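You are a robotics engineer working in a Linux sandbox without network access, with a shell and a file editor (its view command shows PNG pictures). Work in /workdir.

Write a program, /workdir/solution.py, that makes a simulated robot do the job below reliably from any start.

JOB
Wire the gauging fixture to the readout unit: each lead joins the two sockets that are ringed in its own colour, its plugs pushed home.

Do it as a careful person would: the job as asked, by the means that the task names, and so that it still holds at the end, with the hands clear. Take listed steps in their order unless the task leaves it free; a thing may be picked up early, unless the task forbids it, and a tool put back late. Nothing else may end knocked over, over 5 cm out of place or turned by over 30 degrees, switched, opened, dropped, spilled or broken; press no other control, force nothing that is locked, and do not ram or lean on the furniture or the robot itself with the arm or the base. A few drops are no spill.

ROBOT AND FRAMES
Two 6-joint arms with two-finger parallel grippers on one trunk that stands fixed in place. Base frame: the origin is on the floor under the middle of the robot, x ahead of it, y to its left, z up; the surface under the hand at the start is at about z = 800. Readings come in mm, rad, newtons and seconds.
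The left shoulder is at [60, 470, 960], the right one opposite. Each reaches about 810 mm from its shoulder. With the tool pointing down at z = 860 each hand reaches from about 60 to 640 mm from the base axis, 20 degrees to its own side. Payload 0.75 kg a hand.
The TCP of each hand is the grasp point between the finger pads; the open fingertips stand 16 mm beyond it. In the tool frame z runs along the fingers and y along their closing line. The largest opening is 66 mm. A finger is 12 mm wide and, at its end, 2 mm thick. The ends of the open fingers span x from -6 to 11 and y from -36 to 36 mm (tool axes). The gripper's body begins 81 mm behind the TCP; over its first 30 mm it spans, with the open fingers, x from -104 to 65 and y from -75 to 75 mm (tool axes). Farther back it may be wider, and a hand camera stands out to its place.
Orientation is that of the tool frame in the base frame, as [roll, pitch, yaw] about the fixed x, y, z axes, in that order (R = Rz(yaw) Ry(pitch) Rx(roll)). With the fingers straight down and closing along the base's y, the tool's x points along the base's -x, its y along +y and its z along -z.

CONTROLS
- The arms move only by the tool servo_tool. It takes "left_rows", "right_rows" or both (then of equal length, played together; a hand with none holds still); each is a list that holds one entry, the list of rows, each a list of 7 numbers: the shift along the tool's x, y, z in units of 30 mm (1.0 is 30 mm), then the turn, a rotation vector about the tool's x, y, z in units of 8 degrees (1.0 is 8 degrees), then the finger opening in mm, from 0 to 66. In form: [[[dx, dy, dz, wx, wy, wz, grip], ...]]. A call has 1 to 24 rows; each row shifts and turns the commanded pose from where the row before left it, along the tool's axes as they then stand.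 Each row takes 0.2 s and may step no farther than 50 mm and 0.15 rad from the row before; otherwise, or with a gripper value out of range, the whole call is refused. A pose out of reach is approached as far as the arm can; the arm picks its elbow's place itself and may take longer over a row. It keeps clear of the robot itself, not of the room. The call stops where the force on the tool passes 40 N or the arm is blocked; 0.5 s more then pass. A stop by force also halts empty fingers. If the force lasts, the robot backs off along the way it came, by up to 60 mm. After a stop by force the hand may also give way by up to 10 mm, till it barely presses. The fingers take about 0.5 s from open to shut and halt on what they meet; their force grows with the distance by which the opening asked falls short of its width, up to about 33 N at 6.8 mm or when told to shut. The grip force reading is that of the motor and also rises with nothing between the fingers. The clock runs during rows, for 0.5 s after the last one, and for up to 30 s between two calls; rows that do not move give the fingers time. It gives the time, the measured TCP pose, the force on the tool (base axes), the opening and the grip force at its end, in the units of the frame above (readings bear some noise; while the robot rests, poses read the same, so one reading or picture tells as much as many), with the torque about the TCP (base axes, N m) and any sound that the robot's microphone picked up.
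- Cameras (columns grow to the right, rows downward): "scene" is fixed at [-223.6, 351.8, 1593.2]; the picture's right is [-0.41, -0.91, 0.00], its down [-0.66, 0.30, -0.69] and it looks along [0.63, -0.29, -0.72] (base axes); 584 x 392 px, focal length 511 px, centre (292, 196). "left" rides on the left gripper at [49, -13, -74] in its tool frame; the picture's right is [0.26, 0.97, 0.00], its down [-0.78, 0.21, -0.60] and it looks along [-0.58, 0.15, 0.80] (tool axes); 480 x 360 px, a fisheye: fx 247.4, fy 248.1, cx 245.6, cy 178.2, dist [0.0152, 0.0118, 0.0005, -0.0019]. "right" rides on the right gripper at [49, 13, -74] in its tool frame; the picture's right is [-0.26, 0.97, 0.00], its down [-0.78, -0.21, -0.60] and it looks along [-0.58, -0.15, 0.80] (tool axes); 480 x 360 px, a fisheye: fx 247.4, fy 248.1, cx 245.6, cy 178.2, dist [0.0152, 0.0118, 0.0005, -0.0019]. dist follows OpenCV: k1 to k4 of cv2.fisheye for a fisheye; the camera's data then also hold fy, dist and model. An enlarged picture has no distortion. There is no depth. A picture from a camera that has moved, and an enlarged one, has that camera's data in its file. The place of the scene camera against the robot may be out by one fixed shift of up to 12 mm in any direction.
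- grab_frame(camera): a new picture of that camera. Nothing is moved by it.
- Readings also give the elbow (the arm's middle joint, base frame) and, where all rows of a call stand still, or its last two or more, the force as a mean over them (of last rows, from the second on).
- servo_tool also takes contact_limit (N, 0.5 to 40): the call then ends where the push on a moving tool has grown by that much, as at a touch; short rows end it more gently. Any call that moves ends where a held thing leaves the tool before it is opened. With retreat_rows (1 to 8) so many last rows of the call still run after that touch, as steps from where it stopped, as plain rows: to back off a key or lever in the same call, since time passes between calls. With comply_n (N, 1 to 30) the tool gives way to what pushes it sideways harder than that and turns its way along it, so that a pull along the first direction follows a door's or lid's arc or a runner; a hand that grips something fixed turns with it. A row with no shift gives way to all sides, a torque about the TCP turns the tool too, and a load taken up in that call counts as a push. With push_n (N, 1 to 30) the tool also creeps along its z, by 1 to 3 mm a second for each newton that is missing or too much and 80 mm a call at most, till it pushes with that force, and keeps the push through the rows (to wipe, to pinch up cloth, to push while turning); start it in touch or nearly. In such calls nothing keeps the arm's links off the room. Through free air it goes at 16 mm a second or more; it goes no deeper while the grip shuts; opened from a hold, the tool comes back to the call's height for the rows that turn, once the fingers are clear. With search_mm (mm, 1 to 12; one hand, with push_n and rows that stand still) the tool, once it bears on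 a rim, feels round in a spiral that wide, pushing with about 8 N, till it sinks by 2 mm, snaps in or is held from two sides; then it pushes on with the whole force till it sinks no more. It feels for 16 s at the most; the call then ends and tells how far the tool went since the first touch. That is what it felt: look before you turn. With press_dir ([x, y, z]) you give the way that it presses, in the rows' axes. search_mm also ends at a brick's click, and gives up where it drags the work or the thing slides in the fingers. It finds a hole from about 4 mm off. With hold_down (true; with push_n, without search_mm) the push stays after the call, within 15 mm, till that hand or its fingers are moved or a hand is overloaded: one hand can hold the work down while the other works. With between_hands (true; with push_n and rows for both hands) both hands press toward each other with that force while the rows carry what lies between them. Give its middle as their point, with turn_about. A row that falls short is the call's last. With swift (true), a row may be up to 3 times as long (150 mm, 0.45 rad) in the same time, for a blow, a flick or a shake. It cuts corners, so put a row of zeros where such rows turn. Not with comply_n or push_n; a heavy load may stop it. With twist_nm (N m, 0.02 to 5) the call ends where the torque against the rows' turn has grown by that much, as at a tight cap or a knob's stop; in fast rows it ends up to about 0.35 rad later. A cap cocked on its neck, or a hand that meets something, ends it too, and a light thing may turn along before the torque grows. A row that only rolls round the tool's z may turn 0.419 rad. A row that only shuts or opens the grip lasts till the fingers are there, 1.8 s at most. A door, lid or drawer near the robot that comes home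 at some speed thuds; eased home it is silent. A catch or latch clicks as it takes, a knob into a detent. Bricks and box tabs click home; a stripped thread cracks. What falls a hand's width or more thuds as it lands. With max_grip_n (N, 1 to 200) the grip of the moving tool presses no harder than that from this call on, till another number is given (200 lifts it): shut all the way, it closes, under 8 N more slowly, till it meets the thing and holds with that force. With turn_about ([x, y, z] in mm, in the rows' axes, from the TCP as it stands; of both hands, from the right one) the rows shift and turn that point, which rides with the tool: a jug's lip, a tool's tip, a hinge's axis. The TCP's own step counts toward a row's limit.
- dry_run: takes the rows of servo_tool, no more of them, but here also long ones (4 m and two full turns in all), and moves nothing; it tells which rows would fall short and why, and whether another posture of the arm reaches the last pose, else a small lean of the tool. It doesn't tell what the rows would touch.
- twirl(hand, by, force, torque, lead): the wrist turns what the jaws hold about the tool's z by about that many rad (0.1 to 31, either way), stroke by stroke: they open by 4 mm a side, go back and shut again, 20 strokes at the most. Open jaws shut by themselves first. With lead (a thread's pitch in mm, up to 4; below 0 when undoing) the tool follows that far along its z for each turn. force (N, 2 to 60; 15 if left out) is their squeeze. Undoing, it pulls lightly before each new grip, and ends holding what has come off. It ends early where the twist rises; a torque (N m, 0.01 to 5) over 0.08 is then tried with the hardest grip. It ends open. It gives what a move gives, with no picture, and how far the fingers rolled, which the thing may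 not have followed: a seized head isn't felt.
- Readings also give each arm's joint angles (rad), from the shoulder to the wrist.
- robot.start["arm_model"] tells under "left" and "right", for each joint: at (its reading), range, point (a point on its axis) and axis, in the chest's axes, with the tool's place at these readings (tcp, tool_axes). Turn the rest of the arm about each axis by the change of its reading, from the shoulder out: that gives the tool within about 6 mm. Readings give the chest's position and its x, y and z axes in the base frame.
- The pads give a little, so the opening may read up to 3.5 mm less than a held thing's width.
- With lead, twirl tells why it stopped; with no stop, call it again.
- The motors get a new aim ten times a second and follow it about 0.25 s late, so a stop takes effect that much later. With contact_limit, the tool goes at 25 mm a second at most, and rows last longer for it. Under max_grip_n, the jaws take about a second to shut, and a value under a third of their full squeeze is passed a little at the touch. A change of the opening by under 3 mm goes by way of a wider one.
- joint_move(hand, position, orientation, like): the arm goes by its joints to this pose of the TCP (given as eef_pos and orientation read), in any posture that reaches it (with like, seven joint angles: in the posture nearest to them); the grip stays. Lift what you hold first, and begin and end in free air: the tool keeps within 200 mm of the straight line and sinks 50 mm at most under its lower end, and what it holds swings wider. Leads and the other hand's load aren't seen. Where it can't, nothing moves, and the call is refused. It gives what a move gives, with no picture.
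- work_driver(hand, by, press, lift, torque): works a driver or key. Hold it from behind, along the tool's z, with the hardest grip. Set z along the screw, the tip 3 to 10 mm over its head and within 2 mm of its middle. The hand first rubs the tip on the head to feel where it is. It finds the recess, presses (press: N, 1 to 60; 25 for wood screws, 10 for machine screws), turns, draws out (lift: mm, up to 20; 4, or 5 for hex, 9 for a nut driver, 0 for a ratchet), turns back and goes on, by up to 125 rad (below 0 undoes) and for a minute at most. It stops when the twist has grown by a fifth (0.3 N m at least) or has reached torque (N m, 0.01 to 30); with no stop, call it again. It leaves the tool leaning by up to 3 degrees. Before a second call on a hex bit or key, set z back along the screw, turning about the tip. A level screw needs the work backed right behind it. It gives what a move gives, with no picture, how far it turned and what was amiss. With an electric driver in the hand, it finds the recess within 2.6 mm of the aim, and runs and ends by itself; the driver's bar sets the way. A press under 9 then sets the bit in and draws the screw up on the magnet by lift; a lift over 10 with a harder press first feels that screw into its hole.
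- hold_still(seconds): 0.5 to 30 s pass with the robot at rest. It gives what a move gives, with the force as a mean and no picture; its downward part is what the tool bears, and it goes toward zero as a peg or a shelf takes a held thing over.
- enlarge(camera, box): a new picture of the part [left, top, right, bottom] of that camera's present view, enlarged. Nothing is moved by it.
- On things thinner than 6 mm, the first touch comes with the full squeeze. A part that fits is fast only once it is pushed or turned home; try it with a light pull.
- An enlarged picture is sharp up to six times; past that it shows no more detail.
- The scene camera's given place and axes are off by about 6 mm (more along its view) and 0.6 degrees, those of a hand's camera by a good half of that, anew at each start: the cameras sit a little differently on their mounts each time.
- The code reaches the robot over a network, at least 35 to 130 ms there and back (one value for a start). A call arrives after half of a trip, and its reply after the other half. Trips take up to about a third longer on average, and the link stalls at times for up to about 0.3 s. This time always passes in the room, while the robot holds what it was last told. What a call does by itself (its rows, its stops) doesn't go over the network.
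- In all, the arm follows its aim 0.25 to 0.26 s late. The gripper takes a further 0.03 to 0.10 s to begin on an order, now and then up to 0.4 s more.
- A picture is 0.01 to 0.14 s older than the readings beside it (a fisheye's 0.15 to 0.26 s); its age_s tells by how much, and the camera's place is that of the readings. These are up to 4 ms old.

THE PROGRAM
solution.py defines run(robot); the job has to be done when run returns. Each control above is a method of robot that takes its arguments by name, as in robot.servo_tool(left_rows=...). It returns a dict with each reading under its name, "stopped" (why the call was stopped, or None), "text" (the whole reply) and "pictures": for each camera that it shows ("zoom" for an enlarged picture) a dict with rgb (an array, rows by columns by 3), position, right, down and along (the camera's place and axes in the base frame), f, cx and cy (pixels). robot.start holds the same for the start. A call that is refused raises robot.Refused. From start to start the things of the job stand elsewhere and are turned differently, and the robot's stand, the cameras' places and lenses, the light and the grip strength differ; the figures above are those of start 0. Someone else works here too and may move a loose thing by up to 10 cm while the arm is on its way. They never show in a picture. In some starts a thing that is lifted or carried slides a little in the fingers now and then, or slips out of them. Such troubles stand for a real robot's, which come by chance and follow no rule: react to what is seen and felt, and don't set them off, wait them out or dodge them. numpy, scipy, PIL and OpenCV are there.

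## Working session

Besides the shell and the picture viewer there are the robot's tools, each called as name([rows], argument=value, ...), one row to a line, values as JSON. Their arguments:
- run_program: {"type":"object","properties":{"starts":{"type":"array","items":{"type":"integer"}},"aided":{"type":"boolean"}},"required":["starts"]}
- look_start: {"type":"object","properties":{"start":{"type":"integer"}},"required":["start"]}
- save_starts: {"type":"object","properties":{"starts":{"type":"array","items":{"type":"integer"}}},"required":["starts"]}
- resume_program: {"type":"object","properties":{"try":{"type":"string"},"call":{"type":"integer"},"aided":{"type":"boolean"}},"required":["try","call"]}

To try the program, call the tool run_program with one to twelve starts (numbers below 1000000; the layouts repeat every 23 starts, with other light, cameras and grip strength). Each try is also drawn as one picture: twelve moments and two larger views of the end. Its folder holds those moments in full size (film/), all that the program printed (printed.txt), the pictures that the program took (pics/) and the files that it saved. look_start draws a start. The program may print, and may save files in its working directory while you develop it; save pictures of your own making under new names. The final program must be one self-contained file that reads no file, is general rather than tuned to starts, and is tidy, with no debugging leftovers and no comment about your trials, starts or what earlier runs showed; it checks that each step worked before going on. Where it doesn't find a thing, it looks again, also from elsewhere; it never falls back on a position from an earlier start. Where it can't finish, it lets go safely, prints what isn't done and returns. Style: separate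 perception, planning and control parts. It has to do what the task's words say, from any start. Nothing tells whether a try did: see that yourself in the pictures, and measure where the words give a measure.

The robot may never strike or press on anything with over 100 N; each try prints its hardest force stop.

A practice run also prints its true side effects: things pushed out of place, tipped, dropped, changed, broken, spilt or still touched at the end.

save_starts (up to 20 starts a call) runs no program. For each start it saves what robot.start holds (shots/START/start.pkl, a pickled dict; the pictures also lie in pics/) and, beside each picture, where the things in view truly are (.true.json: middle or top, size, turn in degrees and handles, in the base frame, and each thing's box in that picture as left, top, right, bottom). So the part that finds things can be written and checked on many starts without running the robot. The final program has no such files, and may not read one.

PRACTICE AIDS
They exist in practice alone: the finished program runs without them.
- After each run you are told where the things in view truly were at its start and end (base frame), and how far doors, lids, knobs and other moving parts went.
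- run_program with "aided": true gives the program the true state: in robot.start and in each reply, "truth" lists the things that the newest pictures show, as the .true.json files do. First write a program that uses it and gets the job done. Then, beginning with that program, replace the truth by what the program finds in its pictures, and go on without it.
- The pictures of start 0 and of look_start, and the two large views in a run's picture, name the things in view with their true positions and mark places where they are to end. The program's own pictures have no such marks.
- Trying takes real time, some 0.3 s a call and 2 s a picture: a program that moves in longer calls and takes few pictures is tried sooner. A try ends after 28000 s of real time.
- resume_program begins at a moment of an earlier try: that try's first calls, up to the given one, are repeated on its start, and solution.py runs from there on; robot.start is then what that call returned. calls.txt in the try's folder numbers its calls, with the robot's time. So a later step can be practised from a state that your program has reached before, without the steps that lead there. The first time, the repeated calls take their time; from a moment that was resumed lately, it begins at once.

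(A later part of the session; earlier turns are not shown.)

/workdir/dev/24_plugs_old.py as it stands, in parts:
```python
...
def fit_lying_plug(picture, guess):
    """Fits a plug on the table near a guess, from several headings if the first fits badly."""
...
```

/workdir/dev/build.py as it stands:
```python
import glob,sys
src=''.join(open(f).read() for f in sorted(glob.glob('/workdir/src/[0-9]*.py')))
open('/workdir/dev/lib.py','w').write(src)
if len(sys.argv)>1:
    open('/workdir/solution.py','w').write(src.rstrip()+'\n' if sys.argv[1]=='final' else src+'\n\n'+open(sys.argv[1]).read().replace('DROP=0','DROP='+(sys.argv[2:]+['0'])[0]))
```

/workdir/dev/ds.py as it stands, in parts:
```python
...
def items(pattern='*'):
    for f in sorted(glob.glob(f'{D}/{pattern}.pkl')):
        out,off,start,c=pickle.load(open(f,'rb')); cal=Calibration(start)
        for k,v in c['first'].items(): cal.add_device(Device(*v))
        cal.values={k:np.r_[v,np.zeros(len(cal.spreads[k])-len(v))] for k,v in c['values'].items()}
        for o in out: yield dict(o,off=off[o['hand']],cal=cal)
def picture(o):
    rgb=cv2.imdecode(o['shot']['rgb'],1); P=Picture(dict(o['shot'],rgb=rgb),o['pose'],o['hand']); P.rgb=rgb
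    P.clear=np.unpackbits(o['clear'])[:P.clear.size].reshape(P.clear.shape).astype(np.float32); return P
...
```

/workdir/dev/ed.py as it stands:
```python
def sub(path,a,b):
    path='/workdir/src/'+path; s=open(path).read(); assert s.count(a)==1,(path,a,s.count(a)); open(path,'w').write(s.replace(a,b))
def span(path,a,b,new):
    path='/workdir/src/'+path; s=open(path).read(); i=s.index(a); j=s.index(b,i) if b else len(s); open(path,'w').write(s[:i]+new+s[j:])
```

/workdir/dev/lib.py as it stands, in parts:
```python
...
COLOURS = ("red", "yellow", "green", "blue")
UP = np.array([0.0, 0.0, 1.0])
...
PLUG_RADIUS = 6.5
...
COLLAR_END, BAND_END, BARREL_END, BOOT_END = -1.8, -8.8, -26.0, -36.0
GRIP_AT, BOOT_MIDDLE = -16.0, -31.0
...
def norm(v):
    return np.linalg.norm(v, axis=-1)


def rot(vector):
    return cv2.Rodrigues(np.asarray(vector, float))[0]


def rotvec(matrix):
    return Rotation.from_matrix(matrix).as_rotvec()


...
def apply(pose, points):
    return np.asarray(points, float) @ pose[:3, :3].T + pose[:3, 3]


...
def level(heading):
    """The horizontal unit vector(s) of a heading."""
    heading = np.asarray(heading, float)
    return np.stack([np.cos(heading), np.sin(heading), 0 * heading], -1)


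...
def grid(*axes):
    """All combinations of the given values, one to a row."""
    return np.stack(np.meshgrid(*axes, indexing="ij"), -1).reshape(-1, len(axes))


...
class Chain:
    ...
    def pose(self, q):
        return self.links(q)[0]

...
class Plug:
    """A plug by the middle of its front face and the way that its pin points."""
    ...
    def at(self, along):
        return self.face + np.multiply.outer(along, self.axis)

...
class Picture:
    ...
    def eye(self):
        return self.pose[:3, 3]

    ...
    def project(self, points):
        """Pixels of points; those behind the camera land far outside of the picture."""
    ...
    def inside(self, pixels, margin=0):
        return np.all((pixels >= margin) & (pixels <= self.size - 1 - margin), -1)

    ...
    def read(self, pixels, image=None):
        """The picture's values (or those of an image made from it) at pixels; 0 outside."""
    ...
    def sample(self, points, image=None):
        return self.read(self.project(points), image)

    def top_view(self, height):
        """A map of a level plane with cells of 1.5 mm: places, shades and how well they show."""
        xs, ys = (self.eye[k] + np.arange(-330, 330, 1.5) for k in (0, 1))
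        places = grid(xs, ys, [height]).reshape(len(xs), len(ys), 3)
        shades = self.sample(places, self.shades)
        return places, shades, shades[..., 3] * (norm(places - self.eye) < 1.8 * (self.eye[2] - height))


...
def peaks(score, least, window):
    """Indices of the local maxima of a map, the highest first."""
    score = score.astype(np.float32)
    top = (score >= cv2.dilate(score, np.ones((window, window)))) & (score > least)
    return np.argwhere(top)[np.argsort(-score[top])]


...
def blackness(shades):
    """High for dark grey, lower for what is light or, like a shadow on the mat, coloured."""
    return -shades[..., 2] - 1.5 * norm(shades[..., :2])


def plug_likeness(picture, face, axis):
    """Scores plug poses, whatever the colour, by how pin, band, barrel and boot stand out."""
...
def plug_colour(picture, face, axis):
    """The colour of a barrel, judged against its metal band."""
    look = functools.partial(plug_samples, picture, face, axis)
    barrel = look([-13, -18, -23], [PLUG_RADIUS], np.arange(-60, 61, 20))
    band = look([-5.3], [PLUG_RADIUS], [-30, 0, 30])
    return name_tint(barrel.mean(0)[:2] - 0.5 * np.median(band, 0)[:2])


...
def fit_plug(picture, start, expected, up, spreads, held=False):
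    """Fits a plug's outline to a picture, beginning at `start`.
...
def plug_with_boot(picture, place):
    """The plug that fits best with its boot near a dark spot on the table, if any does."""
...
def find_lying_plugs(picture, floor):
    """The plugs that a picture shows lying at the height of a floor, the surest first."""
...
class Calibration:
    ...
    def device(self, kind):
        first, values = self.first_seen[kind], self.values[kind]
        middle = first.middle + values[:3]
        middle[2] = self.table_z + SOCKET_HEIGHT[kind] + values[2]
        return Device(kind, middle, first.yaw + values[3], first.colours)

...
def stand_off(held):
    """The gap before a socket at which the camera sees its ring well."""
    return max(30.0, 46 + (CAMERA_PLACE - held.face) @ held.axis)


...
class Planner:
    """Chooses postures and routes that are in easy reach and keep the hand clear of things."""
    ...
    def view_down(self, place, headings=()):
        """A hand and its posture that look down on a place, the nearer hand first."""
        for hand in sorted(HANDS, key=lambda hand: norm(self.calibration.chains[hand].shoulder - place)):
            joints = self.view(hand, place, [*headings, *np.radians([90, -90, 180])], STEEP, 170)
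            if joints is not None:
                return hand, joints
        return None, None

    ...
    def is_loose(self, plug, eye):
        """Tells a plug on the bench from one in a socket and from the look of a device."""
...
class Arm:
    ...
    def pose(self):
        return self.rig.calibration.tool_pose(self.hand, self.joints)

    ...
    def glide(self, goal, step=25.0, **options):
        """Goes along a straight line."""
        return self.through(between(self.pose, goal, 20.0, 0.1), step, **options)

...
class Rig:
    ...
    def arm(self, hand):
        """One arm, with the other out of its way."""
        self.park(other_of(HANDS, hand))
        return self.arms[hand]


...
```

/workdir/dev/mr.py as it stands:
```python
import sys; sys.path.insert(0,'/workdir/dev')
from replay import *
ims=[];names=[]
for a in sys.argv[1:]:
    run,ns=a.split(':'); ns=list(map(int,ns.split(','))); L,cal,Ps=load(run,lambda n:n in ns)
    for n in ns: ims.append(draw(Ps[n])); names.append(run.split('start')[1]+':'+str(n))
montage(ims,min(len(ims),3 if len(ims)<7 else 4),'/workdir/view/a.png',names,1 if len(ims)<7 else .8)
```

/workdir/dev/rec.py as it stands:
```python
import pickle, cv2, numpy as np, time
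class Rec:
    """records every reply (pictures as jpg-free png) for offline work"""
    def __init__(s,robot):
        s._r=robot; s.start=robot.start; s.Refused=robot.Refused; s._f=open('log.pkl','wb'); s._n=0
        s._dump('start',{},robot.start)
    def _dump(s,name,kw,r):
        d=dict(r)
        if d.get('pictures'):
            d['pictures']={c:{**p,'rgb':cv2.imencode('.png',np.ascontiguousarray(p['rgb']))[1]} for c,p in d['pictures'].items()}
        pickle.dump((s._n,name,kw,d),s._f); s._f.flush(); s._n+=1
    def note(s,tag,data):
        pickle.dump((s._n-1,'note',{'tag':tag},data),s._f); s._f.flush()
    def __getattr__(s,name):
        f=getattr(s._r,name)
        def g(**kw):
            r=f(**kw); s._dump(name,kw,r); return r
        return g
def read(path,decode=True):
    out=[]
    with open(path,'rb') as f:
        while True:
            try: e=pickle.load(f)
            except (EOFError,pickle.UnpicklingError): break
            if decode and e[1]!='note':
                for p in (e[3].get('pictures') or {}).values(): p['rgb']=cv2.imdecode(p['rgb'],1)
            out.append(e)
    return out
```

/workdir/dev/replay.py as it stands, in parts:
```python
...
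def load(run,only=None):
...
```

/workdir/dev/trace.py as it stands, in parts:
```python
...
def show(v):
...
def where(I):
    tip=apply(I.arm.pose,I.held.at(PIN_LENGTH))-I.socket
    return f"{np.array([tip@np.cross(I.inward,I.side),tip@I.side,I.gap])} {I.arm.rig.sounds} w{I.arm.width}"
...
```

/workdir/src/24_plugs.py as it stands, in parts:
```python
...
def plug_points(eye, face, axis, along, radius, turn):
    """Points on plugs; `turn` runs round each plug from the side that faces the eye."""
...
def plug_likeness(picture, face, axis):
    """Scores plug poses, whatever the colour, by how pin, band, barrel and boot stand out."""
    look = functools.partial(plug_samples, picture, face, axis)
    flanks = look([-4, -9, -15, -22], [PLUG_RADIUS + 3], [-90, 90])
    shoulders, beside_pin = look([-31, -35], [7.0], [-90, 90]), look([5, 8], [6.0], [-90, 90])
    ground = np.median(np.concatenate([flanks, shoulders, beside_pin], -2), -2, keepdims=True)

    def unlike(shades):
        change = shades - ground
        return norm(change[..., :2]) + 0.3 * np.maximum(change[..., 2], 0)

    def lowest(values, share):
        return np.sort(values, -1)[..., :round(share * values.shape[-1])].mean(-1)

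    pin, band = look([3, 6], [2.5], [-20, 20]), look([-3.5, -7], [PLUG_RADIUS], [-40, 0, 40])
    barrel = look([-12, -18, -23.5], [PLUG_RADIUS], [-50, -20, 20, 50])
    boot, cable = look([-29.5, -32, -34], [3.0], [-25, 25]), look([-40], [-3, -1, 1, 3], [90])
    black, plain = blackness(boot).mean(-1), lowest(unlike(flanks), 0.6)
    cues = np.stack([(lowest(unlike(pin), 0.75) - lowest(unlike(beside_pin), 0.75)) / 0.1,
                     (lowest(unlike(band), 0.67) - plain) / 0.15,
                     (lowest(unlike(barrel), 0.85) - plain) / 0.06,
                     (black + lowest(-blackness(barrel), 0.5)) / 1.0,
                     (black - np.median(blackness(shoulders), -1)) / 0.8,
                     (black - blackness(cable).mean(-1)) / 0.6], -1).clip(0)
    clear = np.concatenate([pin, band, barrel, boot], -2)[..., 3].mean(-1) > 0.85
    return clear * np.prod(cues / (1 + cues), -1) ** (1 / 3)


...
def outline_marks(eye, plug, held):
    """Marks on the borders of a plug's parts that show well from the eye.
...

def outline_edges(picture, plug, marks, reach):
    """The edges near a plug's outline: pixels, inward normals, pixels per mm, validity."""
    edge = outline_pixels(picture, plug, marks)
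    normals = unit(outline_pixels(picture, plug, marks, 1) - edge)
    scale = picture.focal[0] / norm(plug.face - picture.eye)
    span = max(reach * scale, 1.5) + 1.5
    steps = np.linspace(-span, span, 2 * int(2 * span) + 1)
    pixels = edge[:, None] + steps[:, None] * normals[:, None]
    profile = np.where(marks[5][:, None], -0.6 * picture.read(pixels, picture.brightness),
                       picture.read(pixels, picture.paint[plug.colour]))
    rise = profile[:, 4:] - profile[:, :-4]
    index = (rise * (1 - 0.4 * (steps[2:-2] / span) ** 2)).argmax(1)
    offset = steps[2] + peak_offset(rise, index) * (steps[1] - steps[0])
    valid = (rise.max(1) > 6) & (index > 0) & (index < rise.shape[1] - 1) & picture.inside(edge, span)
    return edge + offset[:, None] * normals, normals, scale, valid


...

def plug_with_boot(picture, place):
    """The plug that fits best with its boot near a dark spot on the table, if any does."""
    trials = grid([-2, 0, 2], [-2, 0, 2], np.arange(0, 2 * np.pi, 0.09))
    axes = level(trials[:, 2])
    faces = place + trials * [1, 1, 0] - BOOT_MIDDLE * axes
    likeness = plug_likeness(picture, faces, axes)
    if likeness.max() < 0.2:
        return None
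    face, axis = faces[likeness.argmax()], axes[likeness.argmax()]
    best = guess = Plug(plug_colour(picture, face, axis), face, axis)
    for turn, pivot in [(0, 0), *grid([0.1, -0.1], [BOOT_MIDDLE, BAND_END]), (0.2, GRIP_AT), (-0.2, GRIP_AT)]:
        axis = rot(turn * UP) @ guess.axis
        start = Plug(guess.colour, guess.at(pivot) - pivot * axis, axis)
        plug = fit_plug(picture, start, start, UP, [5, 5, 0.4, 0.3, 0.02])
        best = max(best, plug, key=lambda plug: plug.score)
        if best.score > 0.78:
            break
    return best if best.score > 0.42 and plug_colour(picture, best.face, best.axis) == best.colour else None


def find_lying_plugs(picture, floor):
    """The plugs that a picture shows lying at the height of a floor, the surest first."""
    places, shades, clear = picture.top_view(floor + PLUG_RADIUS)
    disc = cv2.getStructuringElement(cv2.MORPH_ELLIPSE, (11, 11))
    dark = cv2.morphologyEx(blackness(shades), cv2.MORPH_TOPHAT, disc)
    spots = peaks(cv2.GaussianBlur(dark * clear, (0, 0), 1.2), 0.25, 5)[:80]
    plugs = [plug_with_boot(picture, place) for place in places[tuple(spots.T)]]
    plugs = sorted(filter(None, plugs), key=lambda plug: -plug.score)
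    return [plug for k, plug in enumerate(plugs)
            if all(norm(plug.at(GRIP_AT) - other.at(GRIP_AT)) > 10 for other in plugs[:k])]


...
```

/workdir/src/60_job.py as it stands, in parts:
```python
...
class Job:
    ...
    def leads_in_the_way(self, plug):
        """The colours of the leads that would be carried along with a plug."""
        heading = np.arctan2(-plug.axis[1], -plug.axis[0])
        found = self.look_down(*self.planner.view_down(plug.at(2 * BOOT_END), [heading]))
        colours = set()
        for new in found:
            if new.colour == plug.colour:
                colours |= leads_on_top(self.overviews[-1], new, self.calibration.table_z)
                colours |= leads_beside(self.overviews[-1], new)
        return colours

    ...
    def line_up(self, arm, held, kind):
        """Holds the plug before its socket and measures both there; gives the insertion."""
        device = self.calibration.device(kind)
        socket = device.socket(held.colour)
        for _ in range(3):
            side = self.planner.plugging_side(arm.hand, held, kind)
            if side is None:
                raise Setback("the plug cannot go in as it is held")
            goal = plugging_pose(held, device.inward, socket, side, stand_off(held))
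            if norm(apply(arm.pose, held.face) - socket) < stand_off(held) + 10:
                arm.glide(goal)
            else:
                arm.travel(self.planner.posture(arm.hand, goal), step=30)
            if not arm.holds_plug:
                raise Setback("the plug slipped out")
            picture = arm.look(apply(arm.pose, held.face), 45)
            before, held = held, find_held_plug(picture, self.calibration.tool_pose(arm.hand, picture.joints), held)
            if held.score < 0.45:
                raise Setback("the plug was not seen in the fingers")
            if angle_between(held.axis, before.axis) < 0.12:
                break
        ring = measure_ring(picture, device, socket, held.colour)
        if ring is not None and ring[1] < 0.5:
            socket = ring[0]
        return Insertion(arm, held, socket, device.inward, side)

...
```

```bash
cd /workdir; export OMP_NUM_THREADS=1; cat > dev/pl5.py <<'E'
import sys; sys.path.insert(0,'/workdir/dev')
from ds import *
import lib
np.set_printoptions(precision=2)
def cues_of(P,face,axis):
    got={}
    o=np.prod
    def spy(a,ax): got['c']=a; return o(a,ax)
    np.prod=spy
    try: l=plug_likeness(P,face,axis)
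    finally: np.prod=o
    return l,got['c']/(1-got['c'])
cases=[('026_start464',(229,231,232,234,238,239,248,249,255,256),Plug('green',np.array([401.5,369,807.]),level(np.radians(78)))),
       ('026_start482',(147,167,170,173,178,183,194),Plug('green',np.array([263,320,807.]),level(np.radians(88))))]
for run,ns,p in cases:
  for o in items(run):
    if o['n'] not in ns: continue
    P=picture(o); p.face[2]=o['z']+6.5
    tr=grid(np.arange(-14,15,1.),np.arange(-14,15,1.),np.radians(np.arange(-15,16,5)))
    axes=level(np.arctan2(p.axis[1],p.axis[0])+tr[:,2]); faces=p.face+tr*[1,1,0]
    l,c=cues_of(P,faces,axes); k=l.argmax()
    s=Plug('green',faces[k],axes[k]); f=fit_plug(P,s,s,UP,[5,5,.4,.3,.02])
    places, shades, clear = P.top_view(o['z'] + PLUG_RADIUS)
    dark = cv2.morphologyEx(blackness(shades), cv2.MORPH_TOPHAT, cv2.getStructuringElement(cv2.MORPH_ELLIPSE, (11, 11)))
    spots = places[tuple(peaks(cv2.GaussianBlur(dark * clear, (0, 0), 1.2), 0.25, 5)[:80].T)]
    d=norm(spots-s.at(BOOT_MIDDLE)); 
    r=plug_with_boot(P,spots[d.argmin()]) if len(d) else None
    print(run[-3:],o['n'],faces[k][:2],'lik %.2f'%l[k],c[k],plug_colour(P,faces[k],axes[k]),'fit %.2f'%f.score,'spot %.1f'%(d.min() if len(d) else 99),r and show(r))
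E
python dev/pl5.py
```

```text
464 229 [387.5 355. ] lik 0.00 [0.6 0.  0.  0.  0.  0. ] green fit 0.08 spot 10.1 None
464 231 [393.5 369. ] lik 0.44 [2.35 1.85 5.04 1.33 1.55 1.87] green fit 0.23 spot 2.5 None
464 232 [393.5 370. ] lik 0.41 [2.28 1.98 3.82 1.11 1.25 1.87] green fit 0.31 spot 1.5 None
464 256 [393.5 370. ] lik 0.40 [2.21 1.83 3.53 1.06 1.25 1.9 ] green fit 0.33 spot 0.8 <g [400.51 369.13 807.25] h80 p1 s0.61>
482 147 [265. 314.] lik 0.30 [0.97 1.29 1.7  0.99 0.87 1.82] green fit 0.79 spot 1.5 None
482 167 [265. 314.] lik 0.29 [1.16 1.26 1.54 1.   0.78 1.72] green fit 0.75 spot 3.0 None
482 170 [273. 313.] lik 0.35 [3.3  0.97 4.76 0.77 1.14 1.4 ] yellow fit 0.23 spot 1.8 None
482 173 [277. 313.] lik 0.38 [3.   1.55 5.79 0.83 1.05 1.51] green fit 0.26 spot 2.6 None
482 178 [277. 313.] lik 0.22 [3.19 1.24 3.51 0.3  0.67 0.51] green fit 0.28 spot 5.3 None
482 183 [276. 334.] lik 0.18 [2.11 2.29 5.11 0.1  0.75 0.58] red fit 0.26 spot 6.0 <r [279.27 340.84 806.59] h86 p1 s0.84>
482 194 [273. 314.] lik 0.31 [2.79 0.63 3.48 0.83 1.18 1.12] yellow fit 0.38 spot 0.9 None
```

```bash
cd /workdir; export OMP_NUM_THREADS=1; time python dev/pl3.py 2 '0[12][0-7]*' 2>&1 | tail -12; ls dev/ds | wc -l
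```

```text
r red 55 miss 1 score [0.53 0.61 0.79] deg [1.  2.2 5.5] bad [0.98 0.97 0.97 0.93 0.93 0.93 0.93 0.92]
r yellow 53 miss 3 score [0.57 0.62 0.74] deg [ 1.4  3.4 16.6] bad [0.95 0.92 0.9  0.87 0.87 0.85 0.85 0.85]
r green 71 miss 4 score [0.56 0.67 0.79] deg [1.3 3.6 5.4] bad [0.98 0.97 0.97 0.95 0.93 0.93 0.93 0.91]
r blue 43 miss 0 score [0.47 0.6  0.79] deg [1.  2.7 6.5] bad [0.97 0.95 0.93 0.92 0.92 0.9  0.9  0.89]
z red 28 miss 0 score [0.9  0.92 0.95] deg [0.8 1.8 2.6] bad [0.98 0.98 0.98 0.97 0.97 0.97 0.97 0.95]
z yellow 24 miss 1 score [0.67 0.72 0.9 ] deg [0.8 1.6 2.6] bad [0.98 0.97 0.97 0.97 0.95 0.95 0.95 0.95]
z green 28 miss 0 score [0.72 0.82 0.9 ] deg [1.  2.1 3. ] bad [1.   0.98 0.98 0.97 0.97 0.95 0.93 0.92]
z blue 25 miss 1 score [0.78 0.9  0.93] deg [0.8 1.5 2.8] bad [0.98 0.97 0.97 0.95 0.95 0.95 0.95 0.95]
450 pictures 0.63 s
41
real	2m34.152s
user	4m47.791s
sys	0m4.947s
```

```bash
cd /workdir; export OMP_NUM_THREADS=1; cat dev/ed.py; cat > dev/pl6.py <<'E'
"""recall against plugs seen surely in other pictures of the same phase: pl6.py TAG"""
import sys; sys.path.insert(0,'/workdir/dev')
from ds import *
from multiprocessing import Pool
cv2.setNumThreads(1)
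def work(o):
    P=picture(o); t=time.process_time(); F=find_lying_plugs(P,o['z']); t=time.process_time()-t
    pl=Planner(o['cal']); return [f for f in F if pl.is_loose(f,P.eye)],t
def phases(run):
    return [int(l.split()[0]) for l in open(f'/workdir/runs/{run}/my.txt') if any(k in l for k in (' take ',' pinch ',' put_down '))]
if __name__=='__main__':
    O=list(items('02[356]*')); tag=sys.argv[1]
    if not os.path.exists(f'/tmp/pl6_{tag}.pkl') or tag=='new':
        with Pool(2) as pool: R=pool.map(work,O,4)
        pickle.dump(R,open(f'/tmp/pl6_{tag}.pkl','wb'))
    R=pickle.load(open(f'/tmp/pl6_{tag}.pkl','rb')); B=pickle.load(open('/tmp/pl6_base.pkl','rb'))
    sure={}; ph={}
    for o,(F,_),(G,_) in zip(O,R,B):
        o['ph']=(o['run'],np.searchsorted(ph.setdefault(o['run'],phases(o['run'])),o['n']))
        sure.setdefault(o['ph'],[]).extend(f for f in G if f.score>.75)
    hit={c:0 for c in COLOURS}; miss=[]; odd=[]
    same=lambda a,b:a.colour==b.colour and norm(a.at(-14.)-b.at(-14.))<9 and a.axis@b.axis>.9
    for o,(F,_) in zip(O,R):
        P=picture(o); T=[]
        for p in sorted(sure[o['ph']],key=lambda p:-p.score):
            if not any(same(p,q) for q in T): T.append(p)
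        for p in T:
            pts=p.at(np.array([5,-5,-15,-25,-36.]))
            if P.sample(pts,P.clear).min()>.99 and P.inside(P.project(pts),6).all() and norm(p.face-P.eye)<1.6*(P.eye[2]-806):
                if any(same(f,p) for f in F): hit[p.colour]+=1
                else: miss.append(f"{o['run'][:3]}/{o['run'][9:]}:{o['n']}{p.colour[0]}")
        odd+=[f"{o['run'][:3]}/{o['run'][9:]}:{o['n']}{f.colour[0]}{f.score:.2f}" for f in F if not any(same(f,p) for p in T)]
    print(hit,len(miss),'miss',*miss); print(len(odd),'odd',np.mean([t for _,t in R]).round(2),'s'); pickle.dump(odd,open(f'/tmp/odd_{tag}.pkl','wb'))
E
time python dev/pl6.py base
```

```text
def sub(path,a,b):
    path='/workdir/src/'+path; s=open(path).read(); assert s.count(a)==1,(path,a,s.count(a)); open(path,'w').write(s.replace(a,b))
def span(path,a,b,new):
    path='/workdir/src/'+path; s=open(path).read(); i=s.index(a); j=s.index(b,i) if b else len(s); open(path,'w').write(s[:i]+new+s[j:])
{'red': 204, 'yellow': 157, 'green': 169, 'blue': 155} 6 miss 023/119:112g 023/119:212g 023/27:138g 023/50:111g 025/319:153g 025/321:142r
70 odd 0.62 s
real	3m4.251s
user	5m40.337s
sys	0m5.607s
```

```bash
cd /workdir; export OMP_NUM_THREADS=1; cat > /tmp/e.py <<'E'
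import sys; sys.path.insert(0,'/workdir/dev')
from ed import *
sub('24_plugs.py','''    def lowest(values, share):''','''    def metallic(shades):
        return unlike(shades) - 1.5 * np.maximum(norm(shades[..., :2]) - 0.2, 0)

    def lowest(values, share):''')
sub('24_plugs.py','''[(lowest(unlike(pin), 0.75) - lowest''','''[(lowest(metallic(pin), 0.75) - lowest''')
sub('24_plugs.py','''(lowest(unlike(band), 0.67) - plain)''','''(lowest(metallic(band), 0.67) - plain)''')
E
python /tmp/e.py; python dev/build.py; python dev/pl5.py
```

```text
464 229 [387.5 355. ] lik 0.00 [0.6 0.  0.  0.  0.  0. ] green fit 0.08 spot 10.1 None
464 231 [393.5 369. ] lik 0.43 [2.35 1.56 5.04 1.33 1.55 1.87] green fit 0.23 spot 2.5 None
464 232 [393.5 370. ] lik 0.41 [2.28 1.82 3.82 1.11 1.25 1.87] green fit 0.31 spot 1.5 None
464 256 [393.5 370. ] lik 0.40 [2.21 1.68 3.53 1.06 1.25 1.9 ] green fit 0.33 spot 0.8 <g [400.51 369.13 807.25] h80 p1 s0.61>
482 147 [265. 314.] lik 0.30 [0.97 1.29 1.7  0.99 0.87 1.82] green fit 0.79 spot 1.5 None
482 167 [265. 314.] lik 0.29 [1.16 1.26 1.54 1.   0.78 1.72] green fit 0.75 spot 3.0 <g [263.96 313.63 806.45] h92 p1 s0.82>
482 170 [273. 313.] lik 0.28 [0.68 0.97 4.76 0.77 1.14 1.4 ] yellow fit 0.23 spot 1.8 None
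482 173 [262. 314.] lik 0.36 [1.71 1.26 8.78 1.24 0.74 1.69] green fit 0.79 spot 3.2 <g [264.37 314.01 806.11] h90 p0 s0.79>
482 178 [277. 313.] lik 0.18 [0.81 0.96 3.51 0.3  0.67 0.51] green fit 0.28 spot 5.3 None
482 183 [276. 334.] lik 0.18 [2.11 1.82 5.11 0.1  0.75 0.58] red fit 0.26 spot 6.0 <r [279.27 340.84 806.59] h86 p1 s0.84>
482 194 [277. 334.] lik 0.28 [1.08 1.79 6.84 0.67 0.74 0.76] red fit 0.15 spot 4.9 <r [278.89 338.64 806.11] h90 p-0 s0.56>
```

```bash
cd /workdir; export OMP_NUM_THREADS=1; cat > /tmp/e.py <<'E'
import sys; sys.path.insert(0,'/workdir/dev')
from ed import *
span('24_plugs.py','def plug_with_boot','def find_lying_plugs','''def fit_lying_plug(picture, face, axis):
    """The plug that fits best on the table near a guess, if any does."""
    best = guess = Plug(plug_colour(picture, face, axis), face, axis)
    for turn, pivot in [(0, 0), *grid([0.1, -0.1], [BOOT_MIDDLE, BAND_END]), (0.2, GRIP_AT), (-0.2, GRIP_AT)]:
        axis = rot(turn * UP) @ guess.axis
        start = Plug(guess.colour, guess.at(pivot) - pivot * axis, axis)
        plug = fit_plug(picture, start, start, UP, [5, 5, 0.4, 0.3, 0.02])
        best = max(best, plug, key=lambda plug: plug.score)
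        if best.score > 0.78:
            break
    return best if best.score > 0.42 and plug_colour(picture, best.face, best.axis) == best.colour else None


def plug_with_boot(picture, place):
    """The plug that has its boot near a dark spot on the table, if any has."""
    trials = grid([-2, 0, 2], [-2, 0, 2], np.arange(0, 2 * np.pi, 0.09))
    axes = level(trials[:, 2])
    faces = place + trials * [1, 1, 0] - BOOT_MIDDLE * axes
    likeness, best = plug_likeness(picture, faces, axes), None
    for _ in range(3):
        likeliest = likeness.argmax()
        if likeness[likeliest] < 0.2 or best and best.score > 0.7:
            break
        plugs = best, fit_lying_plug(picture, faces[likeliest], axes[likeliest])
        best = max(filter(None, plugs), key=lambda plug: plug.score, default=None)
        likeness[axes @ axes[likeliest] > np.cos(0.15)] = 0
    return best


''')
E
python /tmp/e.py; python dev/build.py; python dev/pl5.py; time python dev/pl6.py new; python -c "
import pickle
a,b=[pickle.load(open(f'/tmp/odd_{t}.pkl','rb')) for t in ('base','new')]
k=lambda L:{x[:-4] for x in L}
print([x for x in b if x[:-4] not in k(a)]); print([x for x in a if x[:-4] not in k(b)])"
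```

```text
464 229 [387.5 355. ] lik 0.00 [0.6 0.  0.  0.  0.  0. ] green fit 0.08 spot 10.1 None
464 231 [393.5 369. ] lik 0.43 [2.35 1.56 5.04 1.33 1.55 1.87] green fit 0.23 spot 2.5 <g [402.07 368.75 806.87] h76 p-0 s0.84>
464 232 [393.5 370. ] lik 0.41 [2.28 1.82 3.82 1.11 1.25 1.87] green fit 0.31 spot 1.5 <g [401.5  368.85 807.08] h77 p0 s0.79>
464 256 [393.5 370. ] lik 0.40 [2.21 1.68 3.53 1.06 1.25 1.9 ] green fit 0.33 spot 0.8 <g [401.58 368.52 806.89] h77 p-0 s0.79>
482 147 [265. 314.] lik 0.30 [0.97 1.29 1.7  0.99 0.87 1.82] green fit 0.79 spot 1.5 <g [264.   313.67 806.58] h91 p1 s0.80>
482 167 [265. 314.] lik 0.29 [1.16 1.26 1.54 1.   0.78 1.72] green fit 0.75 spot 3.0 <g [263.96 313.63 806.45] h92 p1 s0.82>
482 170 [273. 313.] lik 0.28 [0.68 0.97 4.76 0.77 1.14 1.4 ] yellow fit 0.23 spot 1.8 <g [267.74 313.19 806.41] h85 p1 s0.49>
482 173 [262. 314.] lik 0.36 [1.71 1.26 8.78 1.24 0.74 1.69] green fit 0.79 spot 3.2 <g [264.37 314.01 806.11] h90 p0 s0.79>
482 178 [277. 313.] lik 0.18 [0.81 0.96 3.51 0.3  0.67 0.51] green fit 0.28 spot 5.3 None
482 183 [276. 334.] lik 0.18 [2.11 1.82 5.11 0.1  0.75 0.58] red fit 0.26 spot 6.0 <r [279.27 340.84 806.59] h86 p1 s0.84>
482 194 [277. 334.] lik 0.28 [1.08 1.79 6.84 0.67 0.74 0.76] red fit 0.15 spot 4.9 <r [278.89 338.64 806.11] h90 p-0 s0.56>
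{'red': 203, 'yellow': 157, 'green': 171, 'blue': 155} 5 miss 023/119:112g 023/27:138g 023/50:111g 025/321:142r 025/321:159r
76 odd 0.36 s
['023/119:191g0.66', '023/27:152y0.70', '023/27:218g0.72', '023/73:102b0.43', '025/319:124b0.44', '025/319:195g0.59', '026/460:159y0.52', '026/464:231g0.84', '026/464:232g0.79', '026/468:140y0.43', '026/468:144b0.44', '026/482:147g0.80', '026/482:167g0.82', '026/482:170g0.49', '026/482:173g0.79']
['023/73:353g0.47', '023/73:353g0.44', '023/73:369y0.43', '023/73:505r0.46', '023/73:505b0.44', '025/311:85y0.43', '025/319:186y0.46', '026/468:91y0.47', '026/482:70g0.66']
real	1m45.853s
user	3m19.223s
sys	0m3.796s
```

```bash
cd /workdir; export OMP_NUM_THREADS=1; python dev/mr.py 023_start119:112 023_start27:138 023_start50:111 025_start321:142,159 026_start468:140; grep -E "^(142|159|13[0-9]|14[0-9]) .*note_plugs" runs/025_start321/my.txt | cut -c1-200
```

```text
140 321.4 note_plugs -> [<g [264.  315.6 806.9] h92 p1 s0.95> <b [336.1 325.  807.2] h90 p1 s0.95> <r [277.5 344.6 807. ] h90 p1 s0.85> <y [359.2 360.7 806.6] h94 p-0 s0.79>] 
142 325.0 note_plugs -> [<b [336.5 324.9 806.1] h90 p-1 s0.92> <y [359.3 360.9 806.4] h94 p-1 s0.80>] 
159 355.9 note_plugs -> [<g [263.8 315.5 806.1] h92 p-1 s0.92> <r [277.4 344.4 806.3] h89 p-1 s0.87>] 
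```

View /workdir/view/a.png

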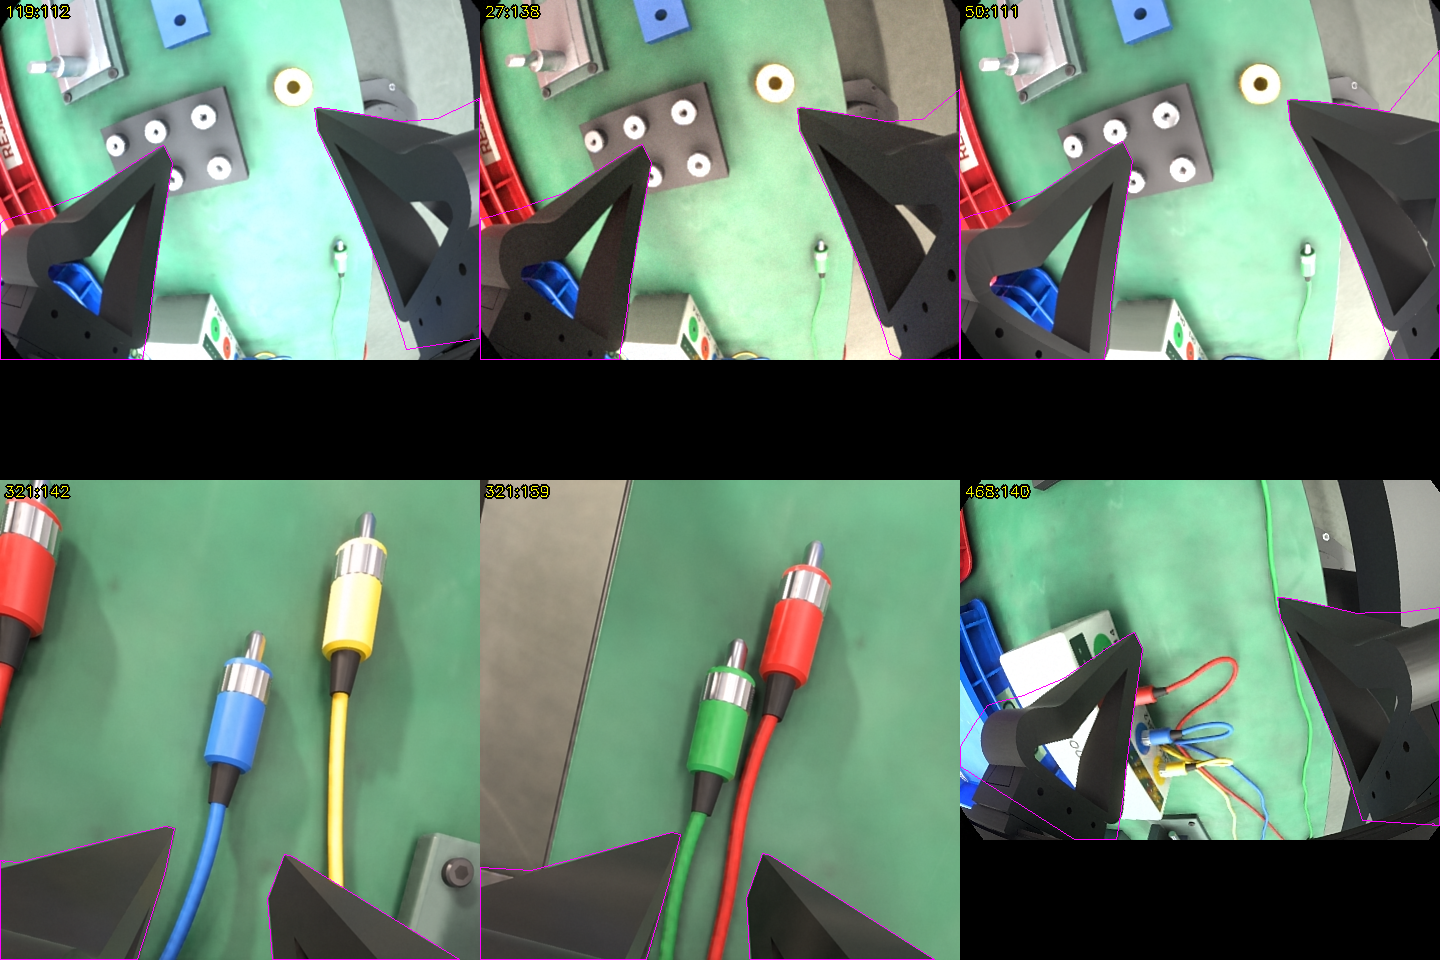

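```bash
cd /workdir; export OMP_NUM_THREADS=1; sed -i "s/^cases=\[/cases=[('025_start321',(159,),Plug('red',np.array([277.4,344.4,806.]),level(np.radians(89)))),/; s/s=Plug('green',faces/s=Plug(p.colour,faces/" dev/pl5.py; python dev/pl5.py | head -1
cat > /tmp/e.py <<'E'
import sys; sys.path.insert(0,'/workdir/dev')
from ed import *
sub('24_plugs.py','''return unlike(shades) - 1.5 * np.maximum(norm(shades[..., :2]) - 0.2, 0)''','''return unlike(shades) * np.clip(1.6 - 3 * norm(shades[..., :2]), 0.3, 1)''')
E
python /tmp/e.py; python dev/build.py; python dev/pl5.py
```

```text
321 159 [277.4 342.4] lik 0.48 [ 3.12  2.53 13.61  1.38  1.17  2.13] red fit 0.18 spot 1.4 None
321 159 [277.4 343.4] lik 0.47 [ 3.16  2.4  13.21  1.41  1.15  2.11] red fit 0.92 spot 1.7 None
464 229 [387.5 355. ] lik 0.00 [0.6 0.  0.  0.  0.  0. ] green fit 0.08 spot 10.1 None
464 231 [393.5 369. ] lik 0.42 [2.35 1.27 5.04 1.33 1.55 1.87] green fit 0.23 spot 2.5 <g [402.07 368.75 806.87] h76 p-0 s0.84>
464 232 [393.5 370. ] lik 0.40 [2.28 1.67 3.82 1.11 1.25 1.87] green fit 0.31 spot 1.5 <g [401.5  368.85 807.08] h77 p0 s0.79>
464 256 [393.5 370. ] lik 0.40 [2.21 1.62 3.53 1.06 1.25 1.9 ] green fit 0.33 spot 0.8 <g [401.58 368.52 806.89] h77 p-0 s0.79>
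482 147 [265. 314.] lik 0.30 [0.97 1.29 1.7  0.99 0.87 1.82] green fit 0.79 spot 1.5 <g [264.   313.67 806.58] h91 p1 s0.80>
482 167 [265. 314.] lik 0.29 [1.16 1.26 1.54 1.   0.78 1.72] green fit 0.75 spot 3.0 <g [263.96 313.63 806.45] h92 p1 s0.82>
482 170 [265. 313.] lik 0.28 [0.97 1.26 1.38 1.05 0.73 1.74] green fit 0.64 spot 4.4 <g [267.74 313.19 806.41] h85 p1 s0.49>
482 173 [262. 314.] lik 0.36 [1.77 1.26 8.78 1.24 0.74 1.69] green fit 0.79 spot 3.2 <g [264.37 314.01 806.11] h90 p0 s0.79>
482 178 [264. 314.] lik 0.17 [1.5  0.65 1.42 0.56 0.31 0.66] green fit 0.71 spot 5.0 None
482 183 [276. 334.] lik 0.18 [2.11 1.81 5.11 0.1  0.75 0.58] red fit 0.26 spot 6.0 <r [279.27 340.84 806.59] h86 p1 s0.84>
482 194 [277. 334.] lik 0.28 [1.08 1.81 6.84 0.67 0.74 0.76] red fit 0.15 spot 4.9 <r [278.89 338.64 806.11] h90 p-0 s0.56>
```

```bash
cd /workdir; export OMP_NUM_THREADS=1; cat > /tmp/e.py <<'E'
import sys; sys.path.insert(0,'/workdir/dev')
from ed import *
span('24_plugs.py','    for turn, pivot in [(0, 0)','        plug = fit_plug(picture, start, start, UP','''    for turn, pivot, slide in [*grid([0], [0], [0, 2, -2]), *grid([0.1, -0.1], [BOOT_MIDDLE, BAND_END], [0]),
                               *grid([0.2, -0.2], [GRIP_AT], [0])]:
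        axis = rot(turn * UP) @ guess.axis
        start = Plug(guess.colour, guess.at(pivot + slide) - pivot * axis, axis)
''')
E
python /tmp/e.py; python dev/build.py; python dev/pl5.py | cut -c1-8,80-;  python dev/pl6.py new; python -c "
import pickle
a,b=[pickle.load(open(f'/tmp/odd_{t}.pkl','rb')) for t in ('base','new')]
k=lambda L:{x[:-4] for x in L}
print([x for x in b if x[:-4] not in k(a)]); print([x for x in a if x[:-4] not in k(b)])"; python dev/pl3.py 1 '01*'
```

```text
321 159 92 spot 1.7 None
464 229 .1 None
464 231 pot 2.5 <g [402.71 368.56 806.72] h74 p-1 s0.85>
464 232 pot 1.5 <g [401.5  368.85 807.08] h77 p0 s0.79>
464 256 pot 0.8 <g [401.58 368.52 806.89] h77 p-0 s0.79>
482 147 t 1.5 <g [264.   313.67 806.58] h91 p1 s0.80>
482 167 t 3.0 <g [263.96 313.63 806.45] h92 p1 s0.82>
482 170 t 4.4 <g [267.74 313.19 806.41] h85 p1 s0.49>
482 173 t 3.2 <g [264.37 314.01 806.11] h90 p0 s0.79>
482 178 t 5.0 None
482 183 6.0 <r [279.27 340.84 806.59] h86 p1 s0.84>
482 194 4.9 <r [278.89 338.64 806.11] h90 p-0 s0.56>
{'red': 203, 'yellow': 157, 'green': 171, 'blue': 155} 5 miss 023/119:112g 023/27:138g 023/50:111g 025/321:142r 025/321:159r
78 odd 0.49 s
['023/119:191g0.66', '023/27:152y0.66', '023/27:218g0.72', '025/299:140y0.69', '025/307:137y0.43', '025/319:153y0.69', '025/319:178g0.47', '025/319:195g0.59', '026/460:159y0.54', '026/464:231g0.85', '026/464:232g0.79', '026/468:140y0.43', '026/482:147g0.80', '026/482:167g0.82', '026/482:170g0.49', '026/482:173g0.79']
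['023/73:353g0.47', '023/73:353g0.44', '023/73:369y0.43', '023/73:505r0.46', '023/73:505b0.44', '025/311:85y0.43', '025/319:186y0.46', '026/468:91y0.47']
r red 66 miss 3 score [0.52 0.62 0.82] deg [1.1 2.5 8. ] bad []
r yellow 73 miss 1 score [0.54 0.62 0.75] deg [ 1.3  3.1 12.2] bad []
r green 78 miss 8 score [0.58 0.67 0.8 ] deg [1.  1.8 5.4] bad []
r blue 50 miss 1 score [0.45 0.62 0.81] deg [1.  2.7 8.9] bad []
z red 52 miss 0 score [0.85 0.92 0.95] deg [0.9 1.6 2.6] bad []
z yellow 49 miss 0 score [0.68 0.73 0.89] deg [1.  1.8 3.3] bad []
z green 46 miss 1 score [0.72 0.77 0.9 ] deg [0.9 1.4 2.2] bad []
z blue 44 miss 0 score [0.75 0.89 0.92] deg [0.9 1.4 1.7] bad []
373 pictures 0.49 s
```

```bash
cd /workdir; export OMP_NUM_THREADS=1; cat > /tmp/d.py <<'E'
import sys; sys.path.insert(0,'/workdir/dev')
from ds import *
import lib
o=[o for o in items('025_start321') if o['n']==159][0]; P=picture(o)
f=lib.fit_plug
def spy(P,s,*a,**k):
    r=f(P,s,*a,**k)
    if s.colour=='red': print(show(s),show(r))
    return r
lib.fit_plug=spy
print([show(p) for p in find_lying_plugs(P,o['z'])])
E
python /tmp/d.py | head -30
```

```text
<r [276.8 342.5 806.7] h83 p0 s0.00> <r [277.2 343.6 807.3] h82 p2 s0.23>
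<r [277.  344.5 806.7] h83 p0 s0.00> <r [277.4 344.3 807. ] h82 p1 s0.25>
<r [276.5 340.5 806.7] h83 p0 s0.00> <r [278.4 339.8 806.7] h79 p0 s0.07>
<r [273.7 342.7 806.7] h88 p0 s0.00> <r [272.2 343.4 806.6] h90 p-1 s0.18>
<r [275.9 342.5 806.7] h88 p0 s0.00> <r [277.2 343.  807.4] h84 p2 s0.16>
<r [279.8 341.9 806.7] h77 p0 s0.00> <r [279.6 341.3 806.3] h77 p-1 s0.15>
<r [277.6 342.3 806.7] h77 p0 s0.00> <r [277.3 343.5 807.5] h79 p2 s0.23>
<r [273.6 342.6 806.7] h94 p0 s0.00> <r [272.  342.5 807.4] h100 p1 s0.13>
<r [279.9 341.7 806.7] h71 p0 s0.00> <r [280.6 341.5 806.9] h68 p0 s0.13>
<r [280.2 339.3 806.7] h72 p0 s0.00> <r [281.1 339.2 806.3] h70 p-1 s0.11>
<r [280.8 341.2 806.7] h72 p0 s0.00> <r [280.5 341.  806.8] h73 p0 s0.11>
<r [279.6 337.3 806.7] h72 p0 s0.00> <r [281.1 338.1 806.5] h73 p-0 s0.16>
<r [277.2 340.  806.7] h78 p0 s0.00> <r [277.  340.5 806.8] h79 p0 s0.10>
<r [279.4 339.5 806.7] h78 p0 s0.00> <r [280.6 340.  806.8] h75 p0 s0.16>
<r [283.1 338.2 806.7] h66 p0 s0.00> <r [285.  337.7 806.5] h63 p-0 s0.15>
<r [281.  338.9 806.7] h66 p0 s0.00> <r [280.5 339.1 806.9] h68 p1 s0.11>
<r [277.1 339.9 806.7] h84 p0 s0.00> <r [280.5 340.3 806.7] h75 p-0 s0.21>
<r [283.1 338.  806.7] h61 p0 s0.00> <r [283.8 336.6 807.2] h58 p1 s0.21>
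['<g [263.8 315.5 806.1] h92 p-1 s0.92>']
```

```bash
cd /workdir; export OMP_NUM_THREADS=1; cp src/24_plugs.py dev/24_plugs_v2.py; cat > /tmp/e.py <<'E'
import sys; sys.path.insert(0,'/workdir/dev')
from ed import *
span('24_plugs.py','def fit_lying_plug','def plug_with_boot','''def fit_lying_plug(picture, face, axis):
    """The plug that fits best on the table near a guess, if any does."""
    def paint(inward):
        points = plug_points(picture.eye, faces, axes, *(marks[:2] + inward * marks[3:5]), np.radians(marks[2]))
        return outline_paint(picture, picture.project(points), best.colour, marks[5])

    best = Plug(plug_colour(picture, face, axis), face, axis)
    marks = outline_marks(picture.eye, best, held=False)
    trials = grid(np.arange(-3.6, 4, 1.2), np.arange(-3.6, 4, 1.2), np.arange(-0.21, 0.25, 0.07))
    axes = level(np.arctan2(axis[1], axis[0]) + trials[:, 2])
    faces = best.at(GRIP_AT) + trials[:, :2] @ [axis, np.cross(UP, axis)] - GRIP_AT * axes
    rise = paint(0.9) - paint(-0.9)
    for trial in np.argsort(-(rise / (np.abs(rise) + 12)).mean(1))[:2]:
        start = Plug(best.colour, faces[trial], axes[trial])
        best = max(best, fit_plug(picture, start, start, UP, [5, 5, 0.4, 0.3, 0.02]), key=lambda plug: plug.score)
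    return best if best.score > 0.42 and plug_colour(picture, best.face, best.axis) == best.colour else None


''')
sub('24_plugs.py','''    profile = np.where(marks[5][:, None], -0.6 * picture.read(pixels, picture.brightness),
                       picture.read(pixels, picture.paint[plug.colour]))
''','''    profile = outline_paint(picture, pixels, plug.colour, marks[5][:, None])
''')
sub('24_plugs.py','''def outline_edges(''','''def outline_paint(picture, pixels, colour, black):
    """How much of a plug's colour the pixels show, or of the boot's where `black` says so."""
    return np.where(black, -0.6 * picture.read(pixels, picture.brightness), picture.read(pixels, picture.paint[colour]))


def outline_edges(''')
E
python /tmp/e.py; python dev/build.py; python dev/pl5.py | cut -c1-8,80-;  python dev/pl6.py new; python -c "
import pickle
a,b=[pickle.load(open(f'/tmp/odd_{t}.pkl','rb')) for t in ('base','new')]
k=lambda L:{x[:-4] for x in L}
print([x for x in b if x[:-4] not in k(a)]); print([x for x in a if x[:-4] not in k(b)])"; python dev/pl3.py 1 '01*'
```

```text
321 159 92 spot 1.7 <r [277.18 344.36 806.31] h90 p-1 s0.92>
464 229 .1 None
464 231 pot 2.5 <g [402.21 368.71 806.77] h76 p-1 s0.89>
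464 232 pot 1.5 <g [401.43 368.88 807.03] h77 p0 s0.77>
464 256 pot 0.8 <g [401.57 368.54 806.95] h77 p-0 s0.77>
482 147 t 1.5 <g [264.   313.67 806.58] h91 p1 s0.80>
482 167 t 3.0 <g [264.3  313.69 806.51] h90 p1 s0.75>
482 170 t 4.4 <g [266.88 313.18 806.42] h87 p1 s0.51>
482 173 t 3.2 <g [264.36 314.   806.11] h90 p0 s0.84>
482 178 t 5.0 None
482 183 6.0 <r [279.26 340.83 806.59] h86 p1 s0.84>
482 194 4.9 <r [279.17 338.72 806.12] h89 p0 s0.54>
{'red': 205, 'yellow': 157, 'green': 170, 'blue': 155} 4 miss 023/119:112g 023/27:138g 023/50:111g 025/299:210g
78 odd 0.34 s
['023/119:191g0.70', '023/27:152y0.64', '023/27:218g0.84', '023/73:315r0.43', '023/73:505g0.57', '025/299:140y0.69', '025/319:153y0.69', '025/319:178g0.48', '025/319:195g0.46', '026/460:159y0.51', '026/464:108y0.48', '026/464:231g0.89', '026/464:232g0.77', '026/482:147g0.80', '026/482:167g0.75', '026/482:170g0.51', '026/482:173g0.84', '026/482:175g0.46']
['023/50:176g0.54', '023/73:353g0.47', '023/73:353g0.44', '023/73:369y0.43', '023/73:505r0.46', '023/73:505b0.44', '025/311:85y0.43', '025/319:186y0.46', '026/467:108y0.44', '026/468:91y0.47']
r red 66 miss 3 score [0.52 0.6  0.82] deg [1.1 2.5 9. ] bad []
r yellow 73 miss 1 score [0.53 0.62 0.72] deg [1.2 2.7 5.9] bad [0.45]
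r green 78 miss 8 score [0.53 0.66 0.81] deg [1.  1.6 6.2] bad []
r blue 49 miss 1 score [0.47 0.62 0.81] deg [1.  2.2 7.1] bad []
z red 54 miss 0 score [0.78 0.92 0.95] deg [0.8 1.7 2.6] bad []
z yellow 50 miss 0 score [0.67 0.72 0.89] deg [0.8 1.7 3.3] bad []
z green 46 miss 1 score [0.72 0.75 0.9 ] deg [1.1 1.4 2.2] bad []
z blue 44 miss 0 score [0.74 0.9  0.93] deg [1.  1.5 1.9] bad []
373 pictures 0.36 s
```

```bash
cd /workdir; export OMP_NUM_THREADS=1; cat > /tmp/e.py <<'E'
import sys; sys.path.insert(0,'/workdir/dev')
from ed import *
sub('60_job.py','self.planner.view_down(plug.at(2 * BOOT_END), [heading])','self.planner.view_down(plug.at(BARREL_END), [heading])')
sub('60_job.py','''            if norm(apply(arm.pose, held.face) - socket) < stand_off(held) + 10:
                arm.glide(goal)''','''            if norm(arm.pose - goal)[:3].max() < stand_off(held) and norm(rotvec(arm.pose[:3, :3].T @ goal[:3, :3])) < 0.6:
                arm.glide(goal)''')
sub('60_job.py','''            if norm(arm.pose - goal)[:3].max() < stand_off(held) and norm(rotvec(arm.pose[:3, :3].T @ goal[:3, :3])) < 0.6:
''','''            face = apply(arm.pose, held.face) - socket
            if face @ device.inward < 0 and norm(np.cross(face, device.inward)) < 25:
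''')
E
python /tmp/e.py; python dev/build.py dev/trace.py
```

```text
(no output)
```

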